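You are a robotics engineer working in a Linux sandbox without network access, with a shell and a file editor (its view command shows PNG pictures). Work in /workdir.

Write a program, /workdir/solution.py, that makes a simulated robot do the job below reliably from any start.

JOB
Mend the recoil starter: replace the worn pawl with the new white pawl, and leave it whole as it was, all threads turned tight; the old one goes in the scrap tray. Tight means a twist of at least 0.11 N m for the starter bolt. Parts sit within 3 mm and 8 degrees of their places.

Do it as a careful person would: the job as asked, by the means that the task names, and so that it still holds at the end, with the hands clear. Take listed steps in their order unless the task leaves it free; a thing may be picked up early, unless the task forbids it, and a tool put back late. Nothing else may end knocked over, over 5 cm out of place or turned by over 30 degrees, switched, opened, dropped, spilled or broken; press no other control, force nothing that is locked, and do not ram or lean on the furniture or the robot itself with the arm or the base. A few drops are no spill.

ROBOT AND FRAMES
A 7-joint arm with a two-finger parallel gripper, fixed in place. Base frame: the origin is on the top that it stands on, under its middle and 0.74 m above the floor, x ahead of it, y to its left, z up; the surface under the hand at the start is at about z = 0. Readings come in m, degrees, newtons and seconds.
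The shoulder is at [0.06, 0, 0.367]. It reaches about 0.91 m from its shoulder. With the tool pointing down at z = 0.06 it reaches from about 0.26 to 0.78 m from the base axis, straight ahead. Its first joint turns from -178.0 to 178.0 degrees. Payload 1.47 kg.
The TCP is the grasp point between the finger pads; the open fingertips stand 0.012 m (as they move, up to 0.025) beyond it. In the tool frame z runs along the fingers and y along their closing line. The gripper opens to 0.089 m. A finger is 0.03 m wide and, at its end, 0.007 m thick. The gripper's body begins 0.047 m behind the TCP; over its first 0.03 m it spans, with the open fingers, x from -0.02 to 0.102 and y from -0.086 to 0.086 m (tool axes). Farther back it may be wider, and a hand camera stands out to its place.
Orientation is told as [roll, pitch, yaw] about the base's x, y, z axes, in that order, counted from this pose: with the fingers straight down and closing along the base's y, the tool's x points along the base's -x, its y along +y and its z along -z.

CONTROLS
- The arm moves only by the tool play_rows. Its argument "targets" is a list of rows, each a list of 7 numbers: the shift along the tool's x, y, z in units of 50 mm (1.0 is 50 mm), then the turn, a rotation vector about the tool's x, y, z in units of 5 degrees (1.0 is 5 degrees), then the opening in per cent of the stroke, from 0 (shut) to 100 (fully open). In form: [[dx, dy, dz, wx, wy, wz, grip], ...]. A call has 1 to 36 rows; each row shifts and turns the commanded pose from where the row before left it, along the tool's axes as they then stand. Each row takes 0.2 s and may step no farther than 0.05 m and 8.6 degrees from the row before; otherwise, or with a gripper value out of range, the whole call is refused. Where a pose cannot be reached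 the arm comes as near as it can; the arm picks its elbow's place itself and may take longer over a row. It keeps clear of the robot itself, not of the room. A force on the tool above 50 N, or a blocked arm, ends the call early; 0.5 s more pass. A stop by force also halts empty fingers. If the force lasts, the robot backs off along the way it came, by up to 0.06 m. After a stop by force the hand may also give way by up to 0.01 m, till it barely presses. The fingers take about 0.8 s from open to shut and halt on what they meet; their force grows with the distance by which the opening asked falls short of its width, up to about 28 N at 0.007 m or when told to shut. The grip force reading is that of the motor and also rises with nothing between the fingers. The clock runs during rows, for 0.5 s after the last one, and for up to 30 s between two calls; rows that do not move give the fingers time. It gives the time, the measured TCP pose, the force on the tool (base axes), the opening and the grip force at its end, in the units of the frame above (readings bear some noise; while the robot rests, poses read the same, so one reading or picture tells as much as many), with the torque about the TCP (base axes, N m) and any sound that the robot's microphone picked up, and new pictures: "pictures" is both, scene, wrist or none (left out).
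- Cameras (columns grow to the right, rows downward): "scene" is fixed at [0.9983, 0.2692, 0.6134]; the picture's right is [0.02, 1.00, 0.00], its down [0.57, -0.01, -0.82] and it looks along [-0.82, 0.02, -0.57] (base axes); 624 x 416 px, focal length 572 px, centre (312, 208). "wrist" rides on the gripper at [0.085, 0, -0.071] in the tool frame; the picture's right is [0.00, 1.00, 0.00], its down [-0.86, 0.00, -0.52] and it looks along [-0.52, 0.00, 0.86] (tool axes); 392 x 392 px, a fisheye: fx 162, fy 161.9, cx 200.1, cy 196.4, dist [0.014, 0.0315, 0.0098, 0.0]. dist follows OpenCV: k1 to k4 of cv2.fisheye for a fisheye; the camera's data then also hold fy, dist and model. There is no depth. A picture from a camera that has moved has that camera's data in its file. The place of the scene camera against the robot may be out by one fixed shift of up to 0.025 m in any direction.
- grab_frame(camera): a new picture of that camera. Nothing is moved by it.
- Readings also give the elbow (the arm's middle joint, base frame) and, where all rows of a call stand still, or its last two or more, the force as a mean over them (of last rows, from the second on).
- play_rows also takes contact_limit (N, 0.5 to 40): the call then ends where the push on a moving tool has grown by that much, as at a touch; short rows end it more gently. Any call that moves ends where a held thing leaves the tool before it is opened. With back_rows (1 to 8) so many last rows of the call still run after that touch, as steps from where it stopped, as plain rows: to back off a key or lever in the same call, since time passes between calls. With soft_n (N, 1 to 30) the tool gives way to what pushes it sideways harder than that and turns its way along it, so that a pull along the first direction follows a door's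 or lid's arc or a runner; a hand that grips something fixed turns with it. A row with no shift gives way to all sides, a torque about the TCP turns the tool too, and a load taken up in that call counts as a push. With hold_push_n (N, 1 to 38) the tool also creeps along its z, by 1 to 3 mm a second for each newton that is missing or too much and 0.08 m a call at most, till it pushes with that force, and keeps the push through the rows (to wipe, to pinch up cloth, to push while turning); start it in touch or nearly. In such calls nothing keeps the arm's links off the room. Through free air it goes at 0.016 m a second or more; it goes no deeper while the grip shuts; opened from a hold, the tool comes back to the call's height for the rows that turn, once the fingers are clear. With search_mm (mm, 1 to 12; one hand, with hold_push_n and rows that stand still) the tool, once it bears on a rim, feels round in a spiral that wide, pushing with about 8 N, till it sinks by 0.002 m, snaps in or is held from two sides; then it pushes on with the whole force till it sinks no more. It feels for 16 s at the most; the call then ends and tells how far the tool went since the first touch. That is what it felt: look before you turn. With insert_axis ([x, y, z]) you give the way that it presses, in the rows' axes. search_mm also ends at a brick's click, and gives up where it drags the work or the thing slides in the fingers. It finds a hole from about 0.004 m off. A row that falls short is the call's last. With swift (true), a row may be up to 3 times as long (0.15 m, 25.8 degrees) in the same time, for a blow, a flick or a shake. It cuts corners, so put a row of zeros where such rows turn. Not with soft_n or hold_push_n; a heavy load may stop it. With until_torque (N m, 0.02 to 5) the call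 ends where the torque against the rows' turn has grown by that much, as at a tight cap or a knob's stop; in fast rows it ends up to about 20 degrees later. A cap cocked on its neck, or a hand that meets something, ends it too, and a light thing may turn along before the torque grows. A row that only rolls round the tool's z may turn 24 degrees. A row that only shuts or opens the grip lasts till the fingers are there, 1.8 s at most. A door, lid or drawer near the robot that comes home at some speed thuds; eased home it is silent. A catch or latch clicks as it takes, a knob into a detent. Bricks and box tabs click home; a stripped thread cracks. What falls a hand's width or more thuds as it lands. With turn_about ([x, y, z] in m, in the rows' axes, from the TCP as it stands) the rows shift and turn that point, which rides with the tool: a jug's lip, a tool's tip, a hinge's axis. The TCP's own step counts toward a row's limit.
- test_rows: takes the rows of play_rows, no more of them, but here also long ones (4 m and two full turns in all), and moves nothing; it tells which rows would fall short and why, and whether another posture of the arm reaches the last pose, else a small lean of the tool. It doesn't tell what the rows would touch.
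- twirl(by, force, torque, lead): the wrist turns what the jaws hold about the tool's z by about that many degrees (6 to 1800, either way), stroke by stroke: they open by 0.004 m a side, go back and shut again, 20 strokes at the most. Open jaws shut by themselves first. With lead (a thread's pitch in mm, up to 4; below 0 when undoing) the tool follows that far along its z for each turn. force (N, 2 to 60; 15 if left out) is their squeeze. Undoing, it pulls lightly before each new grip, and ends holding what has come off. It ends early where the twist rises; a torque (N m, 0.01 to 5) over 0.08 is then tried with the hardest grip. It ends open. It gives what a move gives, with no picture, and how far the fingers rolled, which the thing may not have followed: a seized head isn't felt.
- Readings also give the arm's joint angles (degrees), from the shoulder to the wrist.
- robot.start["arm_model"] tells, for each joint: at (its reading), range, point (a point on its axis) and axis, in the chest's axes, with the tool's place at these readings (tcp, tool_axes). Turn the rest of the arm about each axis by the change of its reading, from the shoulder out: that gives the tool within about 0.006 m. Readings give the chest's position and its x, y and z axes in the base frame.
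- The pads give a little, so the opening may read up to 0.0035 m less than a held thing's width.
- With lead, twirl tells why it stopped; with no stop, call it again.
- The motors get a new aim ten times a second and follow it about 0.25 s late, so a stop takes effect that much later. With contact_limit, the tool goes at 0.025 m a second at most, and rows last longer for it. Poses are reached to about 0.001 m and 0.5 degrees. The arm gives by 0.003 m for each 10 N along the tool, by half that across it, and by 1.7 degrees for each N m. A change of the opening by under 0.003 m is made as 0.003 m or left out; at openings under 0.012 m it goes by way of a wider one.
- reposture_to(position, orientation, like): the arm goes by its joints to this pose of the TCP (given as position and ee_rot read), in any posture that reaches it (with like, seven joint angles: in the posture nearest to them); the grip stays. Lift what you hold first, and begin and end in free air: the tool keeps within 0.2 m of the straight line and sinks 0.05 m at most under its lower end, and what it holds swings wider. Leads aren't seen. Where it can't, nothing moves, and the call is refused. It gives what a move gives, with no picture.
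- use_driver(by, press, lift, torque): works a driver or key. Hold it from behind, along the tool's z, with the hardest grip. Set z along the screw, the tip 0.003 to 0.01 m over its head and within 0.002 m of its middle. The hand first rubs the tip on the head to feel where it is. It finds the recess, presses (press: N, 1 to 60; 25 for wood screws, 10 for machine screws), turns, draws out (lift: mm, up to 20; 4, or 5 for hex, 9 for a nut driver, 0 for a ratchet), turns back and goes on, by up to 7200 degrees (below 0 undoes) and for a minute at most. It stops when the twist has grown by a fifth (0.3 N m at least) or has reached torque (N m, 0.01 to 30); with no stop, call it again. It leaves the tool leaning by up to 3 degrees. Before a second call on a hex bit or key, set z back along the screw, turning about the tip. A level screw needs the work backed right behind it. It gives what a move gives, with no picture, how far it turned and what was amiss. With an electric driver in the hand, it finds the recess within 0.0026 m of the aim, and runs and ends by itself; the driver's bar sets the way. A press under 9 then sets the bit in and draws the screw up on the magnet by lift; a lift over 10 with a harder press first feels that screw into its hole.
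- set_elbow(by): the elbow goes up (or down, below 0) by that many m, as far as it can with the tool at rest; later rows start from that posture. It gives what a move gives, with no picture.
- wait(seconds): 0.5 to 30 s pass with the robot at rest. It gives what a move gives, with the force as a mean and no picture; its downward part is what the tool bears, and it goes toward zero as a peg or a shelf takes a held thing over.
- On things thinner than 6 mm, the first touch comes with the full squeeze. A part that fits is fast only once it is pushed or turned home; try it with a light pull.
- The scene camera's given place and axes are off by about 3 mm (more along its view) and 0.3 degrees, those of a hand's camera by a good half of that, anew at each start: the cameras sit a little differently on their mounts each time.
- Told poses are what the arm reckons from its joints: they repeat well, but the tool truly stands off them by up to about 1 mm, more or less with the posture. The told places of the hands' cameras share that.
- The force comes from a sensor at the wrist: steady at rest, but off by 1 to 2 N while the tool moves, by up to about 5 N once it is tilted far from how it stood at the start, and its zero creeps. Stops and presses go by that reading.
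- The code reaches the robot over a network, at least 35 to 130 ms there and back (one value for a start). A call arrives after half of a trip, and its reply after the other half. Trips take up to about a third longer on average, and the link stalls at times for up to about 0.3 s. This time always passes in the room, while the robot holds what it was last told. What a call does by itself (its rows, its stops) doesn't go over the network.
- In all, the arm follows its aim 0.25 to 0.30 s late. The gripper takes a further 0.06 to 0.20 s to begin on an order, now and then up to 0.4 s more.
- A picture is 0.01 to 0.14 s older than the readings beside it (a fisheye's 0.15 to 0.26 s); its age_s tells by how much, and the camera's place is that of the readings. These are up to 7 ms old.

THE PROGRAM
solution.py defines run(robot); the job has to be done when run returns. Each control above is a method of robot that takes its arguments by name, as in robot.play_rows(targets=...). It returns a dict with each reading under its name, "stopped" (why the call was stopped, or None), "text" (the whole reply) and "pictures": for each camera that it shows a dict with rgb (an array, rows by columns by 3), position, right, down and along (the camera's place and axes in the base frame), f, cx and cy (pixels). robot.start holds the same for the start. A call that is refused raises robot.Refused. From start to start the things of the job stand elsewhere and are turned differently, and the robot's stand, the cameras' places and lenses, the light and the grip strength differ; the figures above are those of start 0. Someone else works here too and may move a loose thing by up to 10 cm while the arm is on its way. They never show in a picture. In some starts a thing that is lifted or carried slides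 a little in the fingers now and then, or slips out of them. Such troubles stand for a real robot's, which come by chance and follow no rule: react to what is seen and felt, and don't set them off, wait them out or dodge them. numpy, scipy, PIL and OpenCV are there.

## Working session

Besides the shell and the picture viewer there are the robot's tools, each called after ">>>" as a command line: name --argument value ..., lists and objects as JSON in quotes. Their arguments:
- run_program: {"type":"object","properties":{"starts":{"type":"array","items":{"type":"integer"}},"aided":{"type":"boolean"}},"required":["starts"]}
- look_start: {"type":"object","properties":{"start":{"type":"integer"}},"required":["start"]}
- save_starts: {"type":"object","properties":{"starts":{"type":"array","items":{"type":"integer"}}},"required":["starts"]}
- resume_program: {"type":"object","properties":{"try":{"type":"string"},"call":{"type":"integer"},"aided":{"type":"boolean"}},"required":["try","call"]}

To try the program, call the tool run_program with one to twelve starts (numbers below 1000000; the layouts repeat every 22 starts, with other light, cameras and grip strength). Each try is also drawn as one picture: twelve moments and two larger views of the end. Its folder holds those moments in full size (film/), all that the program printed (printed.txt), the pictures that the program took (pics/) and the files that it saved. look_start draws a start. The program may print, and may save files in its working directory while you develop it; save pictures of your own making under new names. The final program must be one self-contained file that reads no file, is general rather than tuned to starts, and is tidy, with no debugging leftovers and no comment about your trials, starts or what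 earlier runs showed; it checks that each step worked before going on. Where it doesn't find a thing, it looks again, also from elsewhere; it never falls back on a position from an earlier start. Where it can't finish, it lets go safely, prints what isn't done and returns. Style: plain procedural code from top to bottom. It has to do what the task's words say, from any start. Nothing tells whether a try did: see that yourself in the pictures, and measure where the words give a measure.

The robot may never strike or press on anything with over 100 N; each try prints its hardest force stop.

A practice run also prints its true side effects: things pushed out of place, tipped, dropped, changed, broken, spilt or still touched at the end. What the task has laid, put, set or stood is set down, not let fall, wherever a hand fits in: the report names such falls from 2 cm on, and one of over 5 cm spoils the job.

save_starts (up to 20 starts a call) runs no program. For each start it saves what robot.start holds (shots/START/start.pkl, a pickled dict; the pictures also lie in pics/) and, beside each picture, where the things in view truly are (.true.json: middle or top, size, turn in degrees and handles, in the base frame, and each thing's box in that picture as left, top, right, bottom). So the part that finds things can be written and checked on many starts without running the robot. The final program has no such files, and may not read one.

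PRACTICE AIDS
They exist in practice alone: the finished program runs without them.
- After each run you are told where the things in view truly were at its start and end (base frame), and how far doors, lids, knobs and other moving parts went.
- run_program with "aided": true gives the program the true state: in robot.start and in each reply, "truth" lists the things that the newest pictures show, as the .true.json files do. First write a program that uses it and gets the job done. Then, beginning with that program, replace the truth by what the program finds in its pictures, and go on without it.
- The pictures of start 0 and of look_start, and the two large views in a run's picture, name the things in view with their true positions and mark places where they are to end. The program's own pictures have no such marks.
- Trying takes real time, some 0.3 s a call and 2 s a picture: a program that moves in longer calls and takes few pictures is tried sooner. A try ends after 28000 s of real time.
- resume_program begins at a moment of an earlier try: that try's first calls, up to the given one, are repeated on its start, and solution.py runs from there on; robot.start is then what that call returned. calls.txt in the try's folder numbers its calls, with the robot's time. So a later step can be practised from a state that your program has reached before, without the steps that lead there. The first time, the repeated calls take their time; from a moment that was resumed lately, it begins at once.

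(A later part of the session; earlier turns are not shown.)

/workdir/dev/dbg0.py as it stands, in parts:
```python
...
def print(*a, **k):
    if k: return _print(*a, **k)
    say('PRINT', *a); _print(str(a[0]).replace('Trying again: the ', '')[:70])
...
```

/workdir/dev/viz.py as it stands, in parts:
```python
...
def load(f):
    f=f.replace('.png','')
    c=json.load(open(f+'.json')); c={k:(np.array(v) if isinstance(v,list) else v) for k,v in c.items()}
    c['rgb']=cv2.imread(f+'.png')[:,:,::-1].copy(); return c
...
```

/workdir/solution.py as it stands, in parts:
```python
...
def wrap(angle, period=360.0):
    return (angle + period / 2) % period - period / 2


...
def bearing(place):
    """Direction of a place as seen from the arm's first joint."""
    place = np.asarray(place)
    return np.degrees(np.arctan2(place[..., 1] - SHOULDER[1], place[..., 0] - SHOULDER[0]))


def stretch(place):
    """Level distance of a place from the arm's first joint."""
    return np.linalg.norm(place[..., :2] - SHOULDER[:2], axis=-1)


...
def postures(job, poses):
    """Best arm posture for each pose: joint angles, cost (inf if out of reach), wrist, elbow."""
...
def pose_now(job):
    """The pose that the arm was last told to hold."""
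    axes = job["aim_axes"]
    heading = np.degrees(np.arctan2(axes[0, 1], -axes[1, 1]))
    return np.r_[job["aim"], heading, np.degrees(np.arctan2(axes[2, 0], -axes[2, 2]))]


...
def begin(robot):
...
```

```bash
cd /workdir && cat src/p0*.py src/p1*.py src/p6*.py; ls shots | tr '\n' ' '
```

```text
"""Mend the recoil starter: swap its worn pawl for the new white one and close it up again.

A pose of the hand is (x, y, z, heading, lean), in metres and degrees.  The heading is the
way the hand camera sticks out; a positive lean points the fingers that way, camera up.
The closing line of the fingers is always level.  The pose of a thing is (x, y, z, heading,
roll); the roll tips it about its own y.  All state lives in the dict `job`.
"""
import cv2
import numpy as np
from scipy import ndimage
from scipy.optimize import least_squares
from scipy.spatial.transform import Rotation

UP = np.array([0.0, 0.0, 1.0])

# The robot.
SHOULDER = np.array([0.06, 0.0, 0.367])
UPPER_ARM, FOREARM = (0.293, 0.0525), (0.3425, 0.0775)   # length along the link, sideways offset
WRIST_BACK, WRIST_SIDE = 0.247, 0.076
FOLDED = 0.152                                           # a wrist nearer than this to the shoulder cramps the arm
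STROKE = 0.089
FINGER_HALF = 0.015
GIVE = np.array([0.00015, 0.00015, 0.0003])              # m per N, tool axes
CAMERA = np.array([0.085, 0.0, -0.071])                  # the hand camera, tool frame
STAND = np.array([(0.135, 0.21, 0.1), (-0.135, 0.21, 0.1), (-0.135, -0.13, 0.1), (0.135, -0.13, 0.1)])
STAND_POST = (-0.1, 0.165)
LOW_LEAN = 65.0                                          # the flattest that the hand comes down to the bench

# The starter: origin under its post, x toward the pull handle.
RIM_TOP, RIM_OUTER, RIM_INNER = 0.030, 0.084, 0.0723
LUG_ANGLES, LUG_CIRCLE, LUG_RADIUS, LUG_HOLE = (60, 180, 300), 0.092, 0.008, 0.003
HANDLE_OUT = 0.112
REEL_TOP, POST_TOP, PEG_OUT = 0.0314, 0.061, 0.029
PLATE_RADIUS, HUB_WIDTH, WASHER_WIDTH, WASHER_THICK = 0.038, 0.024, 0.033, 0.005
BOLT_SHANK, BOLT_HEAD, PITCH = 0.022, 0.012, 0.00125     # the bolt's origin is under its flange
BOLT_THICK, BOLT_FLATS, BOLT_FLANGE = 0.008, 0.014, 0.021
SWING = 240.0                                            # one stroke of the wrist
TWIST, LEAST_TWIST = 0.16, 0.13                          # N m to tighten to, and what will do if the fingers give no more
PRESS = 15.0                                             # N on the bolt that keep the starter from turning with it
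THREAD = 0.0078                                          # how far the bolt rises before it is free
# For the parts on the post: the height of their seat, their width in the fingers, the fingertips' height above the seat.
SEATS = {"bolt": 0.062, "washer": 0.057, "plate": 0.044}
GRIPS = {"bolt": (BOLT_FLATS, 0.005), "washer": (WASHER_WIDTH, 0.0), "plate": (HUB_WIDTH, 0.0048)}
FACETS = {"washer": 30.0, "plate": 45.0}                 # headings this far apart give the same, firmest grip

# A pawl: origin in the middle of its body, y toward the tip, x toward the bent side, the peg along -z.
PAWL_LENGTH, PAWL_WIDTH, PAWL_THICK = 0.036, 0.012, 0.012
PAWL_CORNERS = [(0.005, 0.005), (0.001, 0.018), (-0.006, 0.014)]
PEG_END, PEG_RADIUS = np.array([0.0, -0.012, -0.0155]), 0.0035

BLOCK_TOP, BLOCK_HOLE, HOLE_DEPTH = 0.016, np.array([0.0, -0.012, 0.016]), 0.011

# Mixes of red, green and blue in which each thing stands out bright; of several, the darkest counts.
TINTS = {"starter": (1, -1, 0), "tray": (-1, 1, 0), "block": (0.2, 1, -0.4), "pawl": (-0.3, 0.3, 1),
         "washer": (-1, 0, 1), "plate": (-0.3, 1.3, -1), "worn pawl": (0.3, 1, -1.5),
         "bolt": ((-0.7, 0.3, 1), (1.3, 0, -0.7), (1.6, -1, 0))}
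# The least contrast and the least share of fitting outline for a thing to count as seen.
SURE = {"starter": (0.4, 0.5), "tray": (0.22, 0.4), "block": (0.15, 0.55), "pawl": (0.3, 0.62),
        "washer": (0.3, 0.5), "plate": (0.2, 0.5), "worn pawl": (0.15, 0.5), "bolt": (0.17, 0.56)}
# Which parts of a thing's pose can be seen, and the turn after which it looks alike.
FREE = {name: (0, 1) if name in ("washer", "plate") else (0, 1, 3) for name in SURE}
ALIKE = {"starter": 120, "tray": 180, "block": 360, "washer": 0.01, "plate": 0.01}
LYING = {"pawl": 0.006, "worn pawl": 0.006, "bolt": 0.01}   # height of the origin of a thing that lies on the bench
BOLT_LIES = 71.0                                         # the roll of a bolt that lies on its flange and its tip
SURVEY_HEIGHT, MAP_CELL = 0.31, 0.004
OVER_ALL = 0.105                                         # below this height the hand comes down slowly
FEEL, WARY = 0.0015, 0.003                               # m a row toward a touch that is expected, or only possible
LEAFLET_LEAN = 30.0


class Trouble(Exception):
    """A step did not work out."""


# ---------------------------------------------------------------- geometry

def wrap(angle, period=360.0):
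    return (angle + period / 2) % period - period / 2


def turn(axis, angle):
    return Rotation.from_euler(axis, angle, degrees=True).as_matrix()


def toward(heading):
    a = np.radians(heading)
    return np.stack([np.cos(a), np.sin(a), 0 * a], -1)


def unit(v):
    return v / (np.linalg.norm(v, axis=-1, keepdims=True) + 1e-12)


def at_height(place, z):
    return np.array([place[0], place[1], z])


def bearing(place):
    """Direction of a place as seen from the arm's first joint."""
    place = np.asarray(place)
    return np.degrees(np.arctan2(place[..., 1] - SHOULDER[1], place[..., 0] - SHOULDER[0]))


def stretch(place):
    """Level distance of a place from the arm's first joint."""
    return np.linalg.norm(place[..., :2] - SHOULDER[:2], axis=-1)


def hand_axes(heading, lean):
    angles = np.stack(np.broadcast_arrays(heading, -np.asarray(lean), 180.0), -1)
    return turn("ZYX", angles)


def tip_reach(width):
    """How far the fingertips stand beyond the TCP at an opening."""
    return float(np.interp(width, [0, 0.008, 0.018, 0.031, 0.045, 0.067, 0.089],
                           [0.0245, 0.025, 0.0253, 0.0249, 0.0237, 0.0197, 0.0122]))


def pose_for(place, point, heading, lean=0.0):
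    """The pose that brings `point` (tool frame) to `place`."""
    return np.r_[np.asarray(place) - hand_axes(heading, lean) @ point, heading, lean]


def raised(pose, dz):
    return pose + [0, 0, dz, 0, 0]


# ---------------------------------------------------------------- reach and clearance

def postures(job, poses):
    """Best arm posture for each pose: joint angles, cost (inf if out of reach), wrist, elbow."""
    def angle(a, b, about):
        return np.degrees(np.arctan2(np.sum(np.cross(a, b) * about, -1), np.sum(a * b, -1)))

    poses = np.atleast_2d(poses)
    axes = hand_axes(poses[:, 3], poses[:, 4])
    q7 = np.tile(np.arange(-165.0, 166.0, 7.5), 2)
    branch = np.repeat([1.0, -1.0], len(q7) // 2)[:, None]
    z = axes[:, None, :, 2]
    x6 = np.einsum("nij,kj->nki", axes, toward(-q7))
    wrist = poses[:, None, :3] - WRIST_BACK * z - WRIST_SIDE * x6
    a6 = np.cross(x6, z)
    span = np.linalg.norm(wrist - SHOULDER, axis=-1, keepdims=True)
    out = (wrist - SHOULDER) / span
    upper, fore = np.hypot(*UPPER_ARM), np.hypot(*FOREARM)
    with np.errstate(invalid="ignore", divide="ignore"):
        along = (span ** 2 + upper ** 2 - fore ** 2) / (2 * span)
        aside = np.sqrt(upper ** 2 - along ** 2)
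        slope3 = np.arctan2(aside, along) + np.arctan2(UPPER_ARM[1], UPPER_ARM[0])
        slope5 = np.arctan2(-aside, span - along) - np.arctan2(FOREARM[1], FOREARM[0])
        share = np.sum(a6 * out, -1, keepdims=True)
        rest = unit(a6 - share * out)
        c = -share / np.tan(slope5) / np.sqrt(1 - share ** 2)
        side = c * rest + branch * np.sqrt(1 - c ** 2) * np.cross(out, rest)
        a3 = np.cos(slope3) * out + np.sin(slope3) * side
        a5 = np.cos(slope5) * out + np.sin(slope5) * side
        a4 = np.cross(side, out)
        a2 = unit(np.cross(UP, a3))
        a2 *= np.sign(np.sum(a2 * a4, -1, keepdims=True))
        q = np.stack([np.degrees(np.arctan2(-a2[..., 0], a2[..., 1])), angle(UP, a3, a2), angle(a2, a4, a3),
                      np.degrees(slope3 - slope5)[..., 0], angle(a4, a6, a5), angle(a5, z, a6),
                      np.broadcast_to(q7, span.shape[:2])], -1)
        elbow = SHOULDER + along * out + aside * side
        low, high = job["limits"].T
        margin = np.minimum(q - low, high - q)
        margin[..., 3] = np.minimum(margin[..., 3] + 6, q[..., 3] - 30)
        margin[..., 5] = np.minimum(margin[..., 5], q[..., 5] + 5)
        cost = (np.sum((np.maximum(25 - margin, 0) / 20) ** 2, -1) + 3 * a4[..., 2] ** 2
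                + 0.3 * (q[..., 6] / 150) ** 2 + 0.5 * (q[..., 4] / 90) ** 2
                + (np.maximum(FOLDED - span.min(1), 0) / 0.008) ** 2)
        good = (margin.min(-1) > 6) & (side[..., 2] > 0.4) & (abs(a4[..., 2]) < 0.6) & (q[..., 1] > -42)
    good &= (abs(wrap(poses[:, 3] - bearing(poses))) < 156)[:, None]
    cost = np.where(good, cost, np.inf)
    best = np.arange(len(poses)), np.argmin(cost, 1)
    return q[best], cost[best], wrist[best], elbow[best]


# ---------------------------------------------------------------- moving

def note(job, reply):
    job["reply"] = reply
    job["place"] = np.array(reply["position"], float)
    job["axes"] = turn("xyz", reply["ee_rot"]) @ np.diag([-1.0, 1.0, -1.0])
    job["force"] = reply["contact_force"] - job["no force"]
    job["width"] = reply["width"]
    return reply


def pose_now(job):
    """The pose that the arm was last told to hold."""
    axes = job["aim_axes"]
    heading = np.degrees(np.arctan2(axes[0, 1], -axes[1, 1]))
    return np.r_[job["aim"], heading, np.degrees(np.arctan2(axes[2, 0], -axes[2, 2]))]


def holding(job):
    """Whether the fingers still stand as wide as the thing that they took."""
    return bool(job["held"]) and job["width"] > job["held width"] - 0.004


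def play(job, poses, **options):
    """One row for each pose.  Returns why the arm stopped early, or None."""
    level_hand(job)
    for first in range(0, len(poses), 36):
        part = np.array(poses[first:first + 36])
        places = np.vstack([job["aim"], part[:, :3]])
        axes = np.concatenate([job["aim_axes"][None], hand_axes(part[:, 3], part[:, 4])])
        back = axes[:-1].transpose(0, 2, 1)
        shifts = np.einsum("nij,nj->ni", back, np.diff(places, axis=0))
        turns = Rotation.from_matrix(back @ axes[1:]).as_rotvec(degrees=True)
        rows = np.c_[shifts / 0.05, turns / 5, np.full(len(part), 100 * job["opening"] / STROKE)]
        stopped = note(job, job["robot"].play_rows(targets=np.round(rows, 6).tolist(), **options))["stopped"]
        track_aim(job, places, axes, stopped)
        if job["held"] and not holding(job):
            raise Trouble(f"the {job['held'][0]} slipped from the fingers")
        if stopped:
            return stopped
        if np.linalg.norm(job["aim"] - places[-1]) > 0.01 or abs(job["axes"] - axes[-1]).max() > 0.06:
            raise Trouble("a place is out of reach")
    return None


def level_hand(job):
    """Take out the sideways tilt that an arm at the end of its reach may be left with."""
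    axes = hand_axes(*pose_now(job)[3:])
    tilt = Rotation.from_matrix(job["aim_axes"].T @ axes).as_rotvec(degrees=True)
    if np.linalg.norm(tilt) > 2:
        count = int(np.linalg.norm(tilt) / 8) + 1
        row = [0, 0, 0, *(tilt / count / 5).tolist(), 100 * job["opening"] / STROKE]
        note(job, job["robot"].play_rows(targets=[row] * count))
        job["aim_axes"] = axes


def track_aim(job, places, axes, stopped):
    """Follow the commanded pose: readings scatter around it, so they only nudge the estimate."""
    seen = job["place"] - job["axes"] @ (GIVE * (job["force"] @ job["axes"]))
    aim, aim_axes = places[-1], axes[-1]
    if stopped:
        share = np.linspace(0, 1, 100)[:, None, None]
        way = (places[:-1] + share * np.diff(places, axis=0)).reshape(-1, 3)
        aim = way[np.argmin(np.linalg.norm(way - seen, axis=1))]
    moved = np.ptp(places, axis=0).max() > 0.001
    job["aim"] = aim + (seen - aim) * np.where(abs(seen - aim) > 0.0018, 1.0, 0.15 * moved)
    off = Rotation.from_matrix(aim_axes.T @ job["axes"]).as_rotvec(degrees=True)
    turned = abs(axes - axes[0]).max() > 0.05
    off *= np.where(abs(off) > 1.2, 1.0, 0.15 * turned)
    job["aim_axes"] = aim_axes @ Rotation.from_rotvec(off, degrees=True).as_matrix()


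def leg(start, end, step, swing):
    """Poses from start to end; long legs curve around the robot, and the wrist stays in range."""
    end = np.array(end, float)
    a, b = bearing(start), bearing(end)
    end[3] = start[3] + wrap(end[3] - start[3])
    if abs(end[3] - start[3] - (b - a)) > 20:
        end[3] = start[3] + (b - a) + wrap(end[3] - b) - wrap(start[3] - a)
    near, far = stretch(start), stretch(end)
    length = np.linalg.norm([far - near, np.radians(b - a) * max(near, far), end[2] - start[2]])
    count = int(np.ceil(max(length / step, np.hypot(*(end - start)[3:]) / swing, 1)))
    share = np.arange(1, count + 1) / count
    poses = start + share[:, None] * (end - start)
    if length > 0.06:
        poses[:, :2] = SHOULDER[:2] + (near + share * (far - near))[:, None] * toward(a + share * (b - a))[:, :2]
    return list(poses)


def go(job, *stations, step=0.03, swing=8.0, rest=0, **options):
    poses = [pose_now(job)]
    for station in stations:
        poses += leg(poses[-1], station, step, swing)
    return play(job, poses[1:] + poses[-1:] * rest, **options)


def feel_down(job, depth):
    """Sink by up to `depth`.  True if something was met."""
    return bool(go(job, raised(pose_now(job), -depth), step=FEEL, contact_limit=3))


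def set_opening(job, width):
    job["opening"] = min(width, STROKE)
    note(job, job["robot"].play_rows(targets=[[0, 0, 0, 0, 0, 0, 100 * job["opening"] / STROKE]]))


def spin(job, angle, sink=0.0, pace=20.0, push=0.0, **options):
    """Roll the upright hand clockwise, sinking a little and pushing lightly.  Returns why it stopped early, or None."""
    count, grip = int(np.ceil(abs(angle) / pace)), 100 * job["opening"] / STROKE
    rows = [[0, 0, sink / count / 0.05, 0, 0, angle / count / 5, grip]] * count
    if push:
        down, up = ([[0, 0, sign * push * GIVE[2] / 3 / 0.05, 0, 0, 0, grip]] * 3 for sign in (1, -1))
        rows = down + rows + up
    stopped = note(job, job["robot"].play_rows(targets=rows, **options))["stopped"]
    job["aim"] = job["place"] if stopped else job["aim"] - sink * UP
    if stopped:
        turned = Rotation.from_matrix(job["aim_axes"].T @ job["axes"]).as_rotvec(degrees=True)[2]
        angle = angle / 2 + wrap(turned - angle / 2)
    job["aim_axes"] = job["aim_axes"] @ turn("z", angle)
    return stopped


def bear_down(job, push):
    """Shift the aim slowly till the hand pushes down with about that force."""
    for _ in range(3):
        missing = push - job["force"][2]
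        if abs(missing) > 2.5:
            go(job, raised(pose_now(job), -GIVE[2] * missing), step=0.0004 if missing > 0 else 0.001, rest=3)


def reposture(job, pose, angles):
    """Go to a pose by the joints, in the posture nearest to those angles, if the arm can."""
    axes = hand_axes(*pose[3:])
    orientation = Rotation.from_matrix(axes @ np.diag([-1.0, 1.0, -1.0])).as_euler("xyz", degrees=True)
    try:
        note(job, job["robot"].reposture_to(position=pose[:3].tolist(), orientation=orientation.tolist(), like=angles.tolist()))
    except job["robot"].Refused:
        return
    track_aim(job, pose[None, :3], axes[None], None)


def square_up(job):
    """The arm lets its elbow sink and, when folded, its shoulder twist toward the wrist.  Undo both, the tool at rest."""
    _, cost, _, elbow = postures(job, pose_now(job))
    missing = elbow[0, 2] - job["reply"]["elbow"][2]
    if np.isfinite(cost[0]) and missing > 0.025:
        note(job, job["robot"].set_elbow(by=float(missing)))
    angles, most = np.array(job["reply"]["joint angles"]), 80
    while angles[3] > 155 and 25 < abs(angles[2]) <= most:
        reposture(job, pose_now(job), angles + np.sign(angles[2]) * np.array([25, 0, -25, 0, 0, 0, 0]))
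        angles, most = np.array(job["reply"]["joint angles"]), abs(angles[2]) - 5


def begin(robot):
    job = {"robot": robot, "opening": STROKE, "mount": np.zeros(6), "things": {}, "held": None,
           "no force": np.zeros(3), "tried": [], "side": 0, "bolt stands": False, "flats": 0.0, "turned": {},
           "stations": [], "last seen": {}, "view turn": 0, "strictness": 0.8,
           "seated": {"bolt", "washer", "plate", "worn pawl", "good pawl"},
           "limits": np.array(robot.start["arm_model"]["range"]),
           "fixed": np.vstack([edge_points(STAND, 0.02)] + [disc(0.03, z, at=STAND_POST)[::4] for z in (0.2, 0.3, 0.4)])}
    note(job, robot.start)
    job["aim"], job["aim_axes"] = job["place"], job["axes"]
    return job


# ---------------------------------------------------------------- the whole job

def gather(job, name):
    """Find a part that got away, and bring it to where the next try can take it."""
    set_opening(job, STROKE)
    pose = locate(job, name)
    job["seated"].discard(name)
    if np.linalg.norm(pose[:2] - job["things"]["starter"][:2]) < 1.5 * RIM_OUTER:
        hover(job, "starter", lambda: pose_now(job))
    aloft = pose[2] > LYING.get(name, 0) + 0.003 + 0.005 * (name in LYING) or in_tray(job, pose)
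    room = np.linalg.norm(obstacles(job, (name,))[:, :2] - pose[:2], axis=1).min()
    awkward = name in FACETS and (room < 0.02 or not 0.22 < stretch(pose) < 0.69)
    if in_seat(job, name, pose):
        job["seated"].add(name)
        del job["things"][name]
        if "pawl" in name:
            swing_home(job, name, pose)
    elif name == "bolt" or (name == "worn pawl" and in_tray(job, pose)):
        return
    elif aloft or awkward:
        pick_up(job, name)
        park(job)
    else:
        find(job, name)


def free_hand(job):
    """Set down whatever the fingers still hold, open them and rise clear."""
    if holding(job):
        try:
            lift(job, 0.02)
            park(job)
        except Trouble:
            if holding(job):
                feel_down(job, job["aim"][2])
    if job["held"]:
        part_with(job)
    if job["opening"] == 0:
        set_opening(job, job["width"] + 0.008)
    clear = raised(pose_now(job), np.clip(0.14 - job["aim"][2], 0, 0.06))
    try:
        go(job, clear, step=0.005, contact_limit=8)
    except Trouble:
        go(job, eased(clear), step=WARY, contact_limit=4)


def attempt(job, part, step, *arguments):
    """Do a step; when it goes wrong, free the hand, see to the part and try again.  True once it has worked."""
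    for count in range(10):
        try:
            if count:
                free_hand(job)
                if part and (part not in job["seated"] or count % 2 == 0):
                    gather(job, part)
            step(job, *arguments)
            return True
        except (Trouble, job["robot"].Refused, ValueError) as trouble:
            print(f"Trying again: {trouble}")
    return False


def run(robot):
    job = begin(robot)
    steps = [("find the things", None, survey),
             ("lay the new pawl ready", "pawl", lay_pawl_ready),
             ("take the bolt out", "bolt", stand_bolt),
             ("take the washer off", "washer", take_off, "washer"),
             ("take the plate off", "plate", take_off, "plate"),
             ("tell the pawls apart", None, tell_worn),
             ("scrap the worn pawl", "worn pawl", scrap_pawl),
             ("fit the new pawl", "pawl", fit_pawl),
             ("put the plate back", "plate", put_back, "plate"),
             ("put the washer back", "washer", put_back, "washer"),
             ("put the bolt in", "bolt", insert_bolt),
             ("tighten the bolt", None, tighten_bolt)]
    while steps and attempt(job, *steps[0][1:]):
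        steps.pop(0)
    attempt(job, None, free_hand)
    print("Not done: " + ", ".join(step[0] for step in steps) if steps else "The starter is mended.")
0 1 10 11 12 13 14 15 16 17 18 19 2 3 4 5 6 7 8 86 9 
```

```bash
cd /workdir && cat > dev/st.py <<'E'
import pickle,glob,numpy as np,sys
sys.path.insert(0,'/workdir')
import solution as S
np.set_printoptions(precision=3,suppress=True,linewidth=200)
for d in sorted(glob.glob('shots/*'),key=lambda s:int(s.split('/')[1])):
    s=pickle.load(open(d+'/start.pkl','rb'))
    class R: start=s
    job=S.begin(R)
    p=S.pose_now(job)
    q,c,w,e=S.postures(job,p)
    print(d,p,'facing',round(S.wrap(p[3]-S.bearing(p))),np.round(s['joint angles']),np.round(s['elbow'],2),'| mine',np.round(q[0]),np.round(c,1))
print(job['limits'].tolist())
E
python3 dev/st.py
```

```text
shots/0 [  0.415   0.335   0.346 179.9     0.   ] facing 137 [  36.    3.    7.  110.   -0.   67. -136.] [0.11 0.05 0.66] | mine [  11.    3.   33.  110.   -2.   67. -135.] [0.2]
shots/1 [  0.168   0.328   0.307 180.      0.   ] facing 108 [  65.  -23.    6.  143.    3.   60. -111.] [ 0.03 -0.06  0.66] | mine [  81.  -23.   -8.  143.   -4.   60. -105.] [0.2]
shots/2 [   0.437    0.307    0.352 -179.9     -0.1  ] facing 141 [  33.    2.    7.  110.   -0.   68. -141.] [0.11 0.04 0.66] | mine [  81.    3.  -42.  110.    2.   68. -142.] [0.3]
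shots/3 [  0.474   0.247   0.278 180.      0.   ] facing 149 [  10.    6.   21.  119.   -2.   56. -147.] [0.13 0.03 0.65] | mine [  41.    5.  -10.  119.    1.   56. -150.] [0.3]
shots/4 [  0.095   0.403   0.253 180.      0.   ] facing 95 [ 79.  -7.   6. 137.   1.  49. -96.] [0.06 0.02 0.66] | mine [122.  -8. -37. 137.  -6.  50. -90.] [0.1]
shots/5 [ -0.019   0.376   0.261 180.      0.   ] facing 78 [ 95. -11.   6. 140.   2.  51. -79.] [ 0.06 -0.01  0.66] | mine [117. -12. -15. 140.  -4.  51. -75.] [0.1]
shots/6 [  0.142   0.386   0.309 180.      0.   ] facing 102 [  71.  -13.    6.  134.    2.   59. -103.] [ 0.05 -0.01  0.66] | mine [ 99. -14. -20. 134.  -6.  59. -98.] [0.1]
shots/7 [  0.472   0.251   0.272 180.     -0.1  ] facing 149 [  10.    6.   22.  120.   -3.   55. -146.] [0.14 0.03 0.65] | mine [  47.    6.  -16.  120.    2.   55. -150.] [0.3]
shots/8 [  0.243   0.382   0.348 180.      0.   ] facing 116 [  57.  -10.    6.  124.    1.   66. -117.] [0.06 0.01 0.67] | mine [  86.  -10.  -20.  124.   -4.   66. -112.] [0.2]
shots/9 [  0.151  -0.384   0.35  180.     -0.1  ] facing -103 [-81. -15.   4. 129.   1.  66. 102.] [0.06 0.03 0.66] | mine [-69. -15.  -7. 129.  -2.  66. 105.] [0.2]
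shots/10 [   0.422   -0.189    0.324 -179.9      0.   ] facing -152 [-38. -11.  10. 130.   2.  62. 150.] [0.06 0.01 0.66] | mine [-41. -12.  13. 130.   3.  62. 150.] [0.3]
shots/11 [  0.457   0.075   0.325 180.      0.   ] facing 169 [  90.  -39.  -66.  128.  -37.   74. -139.] [ 0.11 -0.17  0.61] | mine [  32.  -13.  -20.  130.   -5.   62. -165.] [inf]
shots/12 [   0.434    0.311    0.315 -179.9      0.   ] facing 140 [  33.    4.    7.  114.   -0.   62. -140.] [0.12 0.04 0.66] | mine [  72.    5.  -33.  114.    3.   62. -142.] [0.3]
shots/13 [   0.227   -0.29     0.276 -179.9      0.   ] facing -120 [-65. -23.   5. 148.   2.  55. 118.] [0.04 0.06 0.66] | mine [-60. -23.  -1. 148.  -0.  55. 120.] [0.2]
shots/14 [  0.454   0.266   0.278 180.      0.   ] facing 146 [  21.    4.   14.  120.   -1.   55. -145.] [0.12 0.04 0.65] | mine [  -9.    6.   44.  120.   -5.   56. -142.] [0.3]
shots/15 [  0.488   0.217   0.274 180.     -0.1  ] facing 153 [   6.    6.   21.  120.   -2.   55. -151.] [0.14 0.03 0.65] | mine [  -6.    6.   34.  120.   -4.   55. -150.] [0.3]
shots/16 [  0.32   -0.239   0.261 180.      0.   ] facing -137 [-48. -18.   5. 146.   2.  51. 136.] [0.04 0.03 0.66] | mine [-50. -18.   7. 146.   3.  51. 135.] [0.2]
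shots/17 [  0.443   0.135   0.316 179.9     0.   ] facing 160 [  95.  -32.  -66.  129.  -32.   69. -135.] [ 0.12 -0.13  0.63] | mine [  -5.  -12.   23.  131.    6.   61. -165.] [inf]
shots/18 [  0.299   0.312   0.303 179.9     0.   ] facing 127 [  46.  -13.    6.  135.    2.   58. -129.] [ 0.05 -0.01  0.66] | mine [  52.  -13.    1.  135.    0.   58. -128.] [0.2]
shots/19 [  0.241  -0.361   0.279 179.9    -0.1  ] facing -117 [-68.  -9.   4. 135.   1.  54. 116.] [ 0.07 -0.    0.67] | mine [-89. -10.  25. 135.   5.  54. 112.] [0.2]
shots/86 [   0.463   -0.009    0.302 -179.9     -0.1  ] facing -179 [  70.  -28.  -65.  132.  -29.   64. -158.] [ 0.07 -0.13  0.64] | mine [  60.  -21.  -57.  132.  -20.   61. -165.] [inf]
[[-175.0, 175.0], [-116.0, 118.0], [-175.0, 175.0], [-3.0, 181.0], [-175.0, 175.0], [-95.0, 178.0], [-175.0, 175.0]]
```

>>> save_starts --starts '[1000,1001,1002,1003,1004,1005,1006,1007,1008,1009,1010,1011,1012,1013,1014,1015,1016,1017,1018,1019]'

```text
shots/1000: start.pkl, pics/000_scene.true.json, pics/000_wrist.true.json
shots/1001: start.pkl, pics/000_scene.true.json, pics/000_wrist.true.json
shots/1002: start.pkl, pics/000_scene.true.json, pics/000_wrist.true.json
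shots/1003: start.pkl, pics/000_scene.true.json, pics/000_wrist.true.json
shots/1004: start.pkl, pics/000_scene.true.json, pics/000_wrist.true.json
shots/1005: start.pkl, pics/000_scene.true.json, pics/000_wrist.true.json
shots/1006: start.pkl, pics/000_scene.true.json, pics/000_wrist.true.json
shots/1007: start.pkl, pics/000_scene.true.json, pics/000_wrist.true.json
shots/1008: start.pkl, pics/000_scene.true.json, pics/000_wrist.true.json
shots/1009: start.pkl, pics/000_scene.true.json, pics/000_wrist.true.json
shots/1010: start.pkl, pics/000_scene.true.json, pics/000_wrist.true.json
start 1011: the simulator could not run this start; take another
shots/1012: start.pkl, pics/000_scene.true.json, pics/000_wrist.true.json
shots/1013: start.pkl, pics/000_scene.true.json, pics/000_wrist.true.json
shots/1014: start.pkl, pics/000_scene.true.json, pics/000_wrist.true.json
shots/1015: start.pkl, pics/000_scene.true.json, pics/000_wrist.true.json
shots/1016: start.pkl, pics/000_scene.true.json, pics/000_wrist.true.json
shots/1017: start.pkl, pics/000_scene.true.json, pics/000_wrist.true.json
shots/1018: start.pkl, pics/000_scene.true.json, pics/000_wrist.true.json
shots/1019: start.pkl, pics/000_scene.true.json, pics/000_wrist.true.json
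```

>>> save_starts --starts '[1020,1021,1022,1023,1024,1025,1026,1027,1028,1029,1030,1031,1032,1033,1034,1035,1036,1037,1038,1039]'

```text
shots/1020: start.pkl, pics/000_scene.true.json, pics/000_wrist.true.json
shots/1021: start.pkl, pics/000_scene.true.json, pics/000_wrist.true.json
shots/1022: start.pkl, pics/000_scene.true.json, pics/000_wrist.true.json
shots/1023: start.pkl, pics/000_scene.true.json, pics/000_wrist.true.json
shots/1024: start.pkl, pics/000_scene.true.json, pics/000_wrist.true.json
shots/1025: start.pkl, pics/000_scene.true.json, pics/000_wrist.true.json
shots/1026: start.pkl, pics/000_scene.true.json, pics/000_wrist.true.json
shots/1027: start.pkl, pics/000_scene.true.json, pics/000_wrist.true.json
shots/1028: start.pkl, pics/000_scene.true.json, pics/000_wrist.true.json
shots/1029: start.pkl, pics/000_scene.true.json, pics/000_wrist.true.json
shots/1030: start.pkl, pics/000_scene.true.json, pics/000_wrist.true.json
shots/1031: start.pkl, pics/000_scene.true.json, pics/000_wrist.true.json
shots/1032: start.pkl, pics/000_scene.true.json, pics/000_wrist.true.json
shots/1033: start.pkl, pics/000_scene.true.json, pics/000_wrist.true.json
shots/1034: start.pkl, pics/000_scene.true.json, pics/000_wrist.true.json
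shots/1035: start.pkl, pics/000_scene.true.json, pics/000_wrist.true.json
shots/1036: start.pkl, pics/000_scene.true.json, pics/000_wrist.true.json
shots/1037: start.pkl, pics/000_scene.true.json, pics/000_wrist.true.json
shots/1038: start.pkl, pics/000_scene.true.json, pics/000_wrist.true.json
shots/1039: start.pkl, pics/000_scene.true.json, pics/000_wrist.true.json
```

>>> save_starts --starts '[1040,1041,1042,1043,1044,1045,1046,1047,1048,1049,1050,1051,1052,1053,1054,1055,1056,1057,1058,1059]'

```text
shots/1040: start.pkl, pics/000_scene.true.json, pics/000_wrist.true.json
shots/1041: start.pkl, pics/000_scene.true.json, pics/000_wrist.true.json
shots/1042: start.pkl, pics/000_scene.true.json, pics/000_wrist.true.json
shots/1043: start.pkl, pics/000_scene.true.json, pics/000_wrist.true.json
shots/1044: start.pkl, pics/000_scene.true.json, pics/000_wrist.true.json
shots/1045: start.pkl, pics/000_scene.true.json, pics/000_wrist.true.json
shots/1046: start.pkl, pics/000_scene.true.json, pics/000_wrist.true.json
shots/1047: start.pkl, pics/000_scene.true.json, pics/000_wrist.true.json
shots/1048: start.pkl, pics/000_scene.true.json, pics/000_wrist.true.json
shots/1049: start.pkl, pics/000_scene.true.json, pics/000_wrist.true.json
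shots/1050: start.pkl, pics/000_scene.true.json, pics/000_wrist.true.json
shots/1051: start.pkl, pics/000_scene.true.json, pics/000_wrist.true.json
shots/1052: start.pkl, pics/000_scene.true.json, pics/000_wrist.true.json
shots/1053: start.pkl, pics/000_scene.true.json, pics/000_wrist.true.json
shots/1054: start.pkl, pics/000_scene.true.json, pics/000_wrist.true.json
shots/1055: start.pkl, pics/000_scene.true.json, pics/000_wrist.true.json
shots/1056: start.pkl, pics/000_scene.true.json, pics/000_wrist.true.json
shots/1057: start.pkl, pics/000_scene.true.json, pics/000_wrist.true.json
shots/1058: start.pkl, pics/000_scene.true.json, pics/000_wrist.true.json
shots/1059: start.pkl, pics/000_scene.true.json, pics/000_wrist.true.json
```

>>> save_starts --starts '[1060,1061,1062,1063,1064,1065,1066,1067,1068,1069,1070,1071,1072,1073,1074,1075,1076,1077,1078,1079]'

```text
shots/1060: start.pkl, pics/000_scene.true.json, pics/000_wrist.true.json
shots/1061: start.pkl, pics/000_scene.true.json, pics/000_wrist.true.json
shots/1062: start.pkl, pics/000_scene.true.json, pics/000_wrist.true.json
shots/1063: start.pkl, pics/000_scene.true.json, pics/000_wrist.true.json
shots/1064: start.pkl, pics/000_scene.true.json, pics/000_wrist.true.json
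shots/1065: start.pkl, pics/000_scene.true.json, pics/000_wrist.true.json
shots/1066: start.pkl, pics/000_scene.true.json, pics/000_wrist.true.json
shots/1067: start.pkl, pics/000_scene.true.json, pics/000_wrist.true.json
shots/1068: start.pkl, pics/000_scene.true.json, pics/000_wrist.true.json
shots/1069: start.pkl, pics/000_scene.true.json, pics/000_wrist.true.json
shots/1070: start.pkl, pics/000_scene.true.json, pics/000_wrist.true.json
shots/1071: start.pkl, pics/000_scene.true.json, pics/000_wrist.true.json
shots/1072: start.pkl, pics/000_scene.true.json, pics/000_wrist.true.json
shots/1073: start.pkl, pics/000_scene.true.json, pics/000_wrist.true.json
shots/1074: start.pkl, pics/000_scene.true.json, pics/000_wrist.true.json
shots/1075: start.pkl, pics/000_scene.true.json, pics/000_wrist.true.json
shots/1076: start.pkl, pics/000_scene.true.json, pics/000_wrist.true.json
shots/1077: start.pkl, pics/000_scene.true.json, pics/000_wrist.true.json
shots/1078: start.pkl, pics/000_scene.true.json, pics/000_wrist.true.json
shots/1079: start.pkl, pics/000_scene.true.json, pics/000_wrist.true.json
```

```bash
cd /workdir && cat > dev/st.py <<'E'
import pickle,glob,numpy as np,sys
sys.path.insert(0,'/workdir')
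import solution as S
np.set_printoptions(precision=3,suppress=True,linewidth=200)
Q=[];P=[]
for d in sorted(glob.glob('shots/*'),key=lambda s:int(s.split('/')[1])):
    try: s=pickle.load(open(d+'/start.pkl','rb'))
    except Exception: continue
    class R: start=s
    job=S.begin(R)
    p=S.pose_now(job); q=np.array(s['joint angles']); f=S.wrap(p[3]-S.bearing(p))
    Q.append(q);P.append(np.r_[p[:3],S.stretch(p),S.bearing(p)])
    if abs(f)>156 or abs(q[2])>30 or S.stretch(p)<0.29: print(d,int(d.split('/')[1])%22,p[:3],'facing',round(f),np.round(q),np.round(s['elbow'],2))
print(np.min(Q,0),np.max(Q,0));print(np.min(P,0),np.max(P,0))
E
python3 dev/st.py
```

```text
shots/11 11 [0.457 0.075 0.325] facing 169 [  90.  -39.  -66.  128.  -37.   74. -139.] [ 0.11 -0.17  0.61]
shots/17 17 [0.443 0.135 0.316] facing 160 [  95.  -32.  -66.  129.  -32.   69. -135.] [ 0.12 -0.13  0.63]
shots/86 20 [ 0.463 -0.009  0.302] facing -179 [  70.  -28.  -65.  132.  -29.   64. -158.] [ 0.07 -0.13  0.64]
shots/1001 11 [ 0.462 -0.019  0.271] facing -177 [  80.  -40.  -74.  133.  -42.   66. -150.] [ 0.08 -0.18  0.6 ]
shots/1002 12 [0.462 0.024 0.297] facing 177 [  72.  -25.  -63.  132.  -25.   62. -156.] [ 0.07 -0.11  0.64]
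shots/1010 20 [0.384 0.074 0.358] facing 167 [  68.  -41.  -43.  137.  -27.   77. -141.] [ 0.03 -0.16  0.61]
shots/1014 2 [0.441 0.141 0.298] facing 160 [  94.  -29.  -67.  131.  -30.   64. -136.] [ 0.12 -0.12  0.63]
shots/1015 3 [ 0.451 -0.106  0.291] facing -165 [-104.  -54.   72.  130.   52.   80.  124.] [0.16 0.21 0.55]
shots/1023 11 [ 0.481 -0.163  0.256] facing -159 [  3.   2. -25. 128.   1.  51. 158.] [ 0.12 -0.02  0.66]
shots/1026 14 [0.388 0.094 0.357] facing 164 [  70.  -39.  -43.  136.  -26.   76. -140.] [ 0.04 -0.16  0.62]
shots/1027 15 [0.527 0.025 0.252] facing 177 [ -74.   32.   85.  122.  -37.   60. -150.] [ 0.15 -0.14  0.61]
shots/1030 18 [ 0.534 -0.001  0.251] facing -180 [ -76.   43.   88.  120.  -48.   68. -146.] [ 0.16 -0.18  0.58]
shots/1032 20 [0.452 0.099 0.281] facing 166 [  90.  -30.  -70.  133.  -32.   62. -140.] [ 0.11 -0.13  0.63]
shots/1036 2 [0.516 0.137 0.258] facing 163 [ -59.   35.   85.  119.  -40.   64. -134.] [ 0.19 -0.12  0.6 ]
shots/1038 4 [0.435 0.14  0.334] facing 160 [  72.  -20.  -47.  129.  -16.   66. -146.] [ 0.08 -0.08  0.65]
shots/1048 14 [0.441 0.037 0.337] facing 175 [  83.  -45.  -62.  130.  -40.   79. -140.] [ 0.08 -0.19  0.59]
shots/1053 19 [ 0.452 -0.103  0.343] facing -165 [-102.  -50.   66.  124.   45.   84.  128.] [0.15 0.2  0.57]
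shots/1062 6 [0.445 0.129 0.293] facing 162 [  93.  -29.  -68.  132.  -30.   63. -138.] [ 0.12 -0.12  0.63]
shots/1064 8 [0.398 0.154 0.357] facing 156 [  69.  -26.  -38.  132.  -17.   70. -140.] [ 0.06 -0.1   0.65]
shots/1068 12 [0.366 0.139 0.295] facing 156 [  61.  -29.  -34.  145.  -18.   61. -140.] [ 0.04 -0.11  0.64]
shots/1071 15 [0.418 0.198 0.338] facing 151 [  62.  -14.  -30.  128.   -8.   65. -145.] [ 0.07 -0.04  0.66]
shots/1072 16 [ 0.446 -0.126  0.351] facing -162 [-105.  -49.   65.  123.   44.   85.  125.] [0.16 0.19 0.57]
shots/1079 1 [0.438 0.186 0.32 ] facing 154 [  67.  -11.  -39.  127.   -8.   62. -147.] [ 0.08 -0.03  0.66]
[-132.1  -54.   -74.1  105.   -47.8   48.7 -158.1] [ 95.3  43.3  88.2 148.2  51.6  84.6 158.1]
[  -0.201   -0.529    0.248    0.315 -128.334] [  0.534   0.521   0.358   0.53  101.883]
```

```bash
cd /workdir && cat > dev/st2.py <<'E'
import json,glob,numpy as np,sys
sys.path.insert(0,'/workdir')
import solution as S
rows={}
for d in sorted(glob.glob('shots/*'),key=lambda s:int(s.split('/')[1])):
    n=int(d.split('/')[1]); T={}
    for f in glob.glob(d+'/pics/*.true.json'):
        j=json.load(open(f))
        j=j['things'] if isinstance(j,dict) and 'things' in j else j
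        for t in j:
            p=t.get('middle',t.get('top'))
            if t['name']=='white pawl' and p[2]>0.025: continue
            T[t['name']]=np.array(p)
    rows[n]=T
names=set(k for T in rows.values() for k in T)
print(names)
for k in ('recoil starter','white pawl','pawl block','scrap tray','starter leaflet'):
    L=sorted((round(float(S.stretch(T[k])),3),n,round(float(S.bearing(T[k])))) for n,T in rows.items() if k in T)
    print(k,len(L),'near',L[:7],'\n   far',L[-7:],'\n   bearing',sorted((b,n) for _,n,b in L)[:3],sorted((b,n) for _,n,b in L)[-3:])
print('pawl z',[(n,round(T['white pawl'][2],3)) for n,T in rows.items() if 'white pawl' in T and abs(T['white pawl'][2]-0.011)>0.001])
for k in ('recoil starter','pawl block','scrap tray','starter leaflet','length of timber'):
    print('pawl to',k,sorted((round(float(np.linalg.norm((T[k]-T['white pawl'])[:2])),3),n) for n,T in rows.items() if k in T and 'white pawl' in T)[:6])
E
python3 dev/st2.py
```

```text
Traceback (most recent call last):
  File "/workdir/dev/st2.py", line 12, in <module>
    if t['name']=='white pawl' and p[2]>0.025: continue
                                   ~^^^
TypeError: 'NoneType' object is not subscriptable
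```

```bash
cd /workdir && head -c 700 shots/1001/pics/000_scene.true.json
```

```text
{"time_s": 0.0, "things": [{"name": "recoil starter", "centre": [0.367, 0.055, 0.031], "size": [0.216, 0.175, 0.061], "yaw": -20.0, "tilt": 0, "foot_top_z": [0.0, 0.061], "box": [228, 239, 322, 321]}, {"name": "white pawl", "centre": [0.739, 0.06, 0.011], "size": [0.012, 0.036, 0.022], "yaw": -110.0, "tilt": 180, "foot_top_z": [0.0, 0.022], "box": [366, 160, 379, 171]}, {"name": "guide plate", "centre": [0.359, 0.058, 0.051], "size": [0.074, 0.076, 0.013], "yaw": -20.0, "tilt": 0, "foot_top_z": [0.044, 0.057], "box": [251, 264, 286, 298]}, {"name": "brake washer", "centre": [0.359, 0.058, 0.059], "size": [0.033, 0.033, 0.005], "yaw": -20.0, "tilt": 0, "foot_top_z": [0.057, 0.062], "box": [26
```

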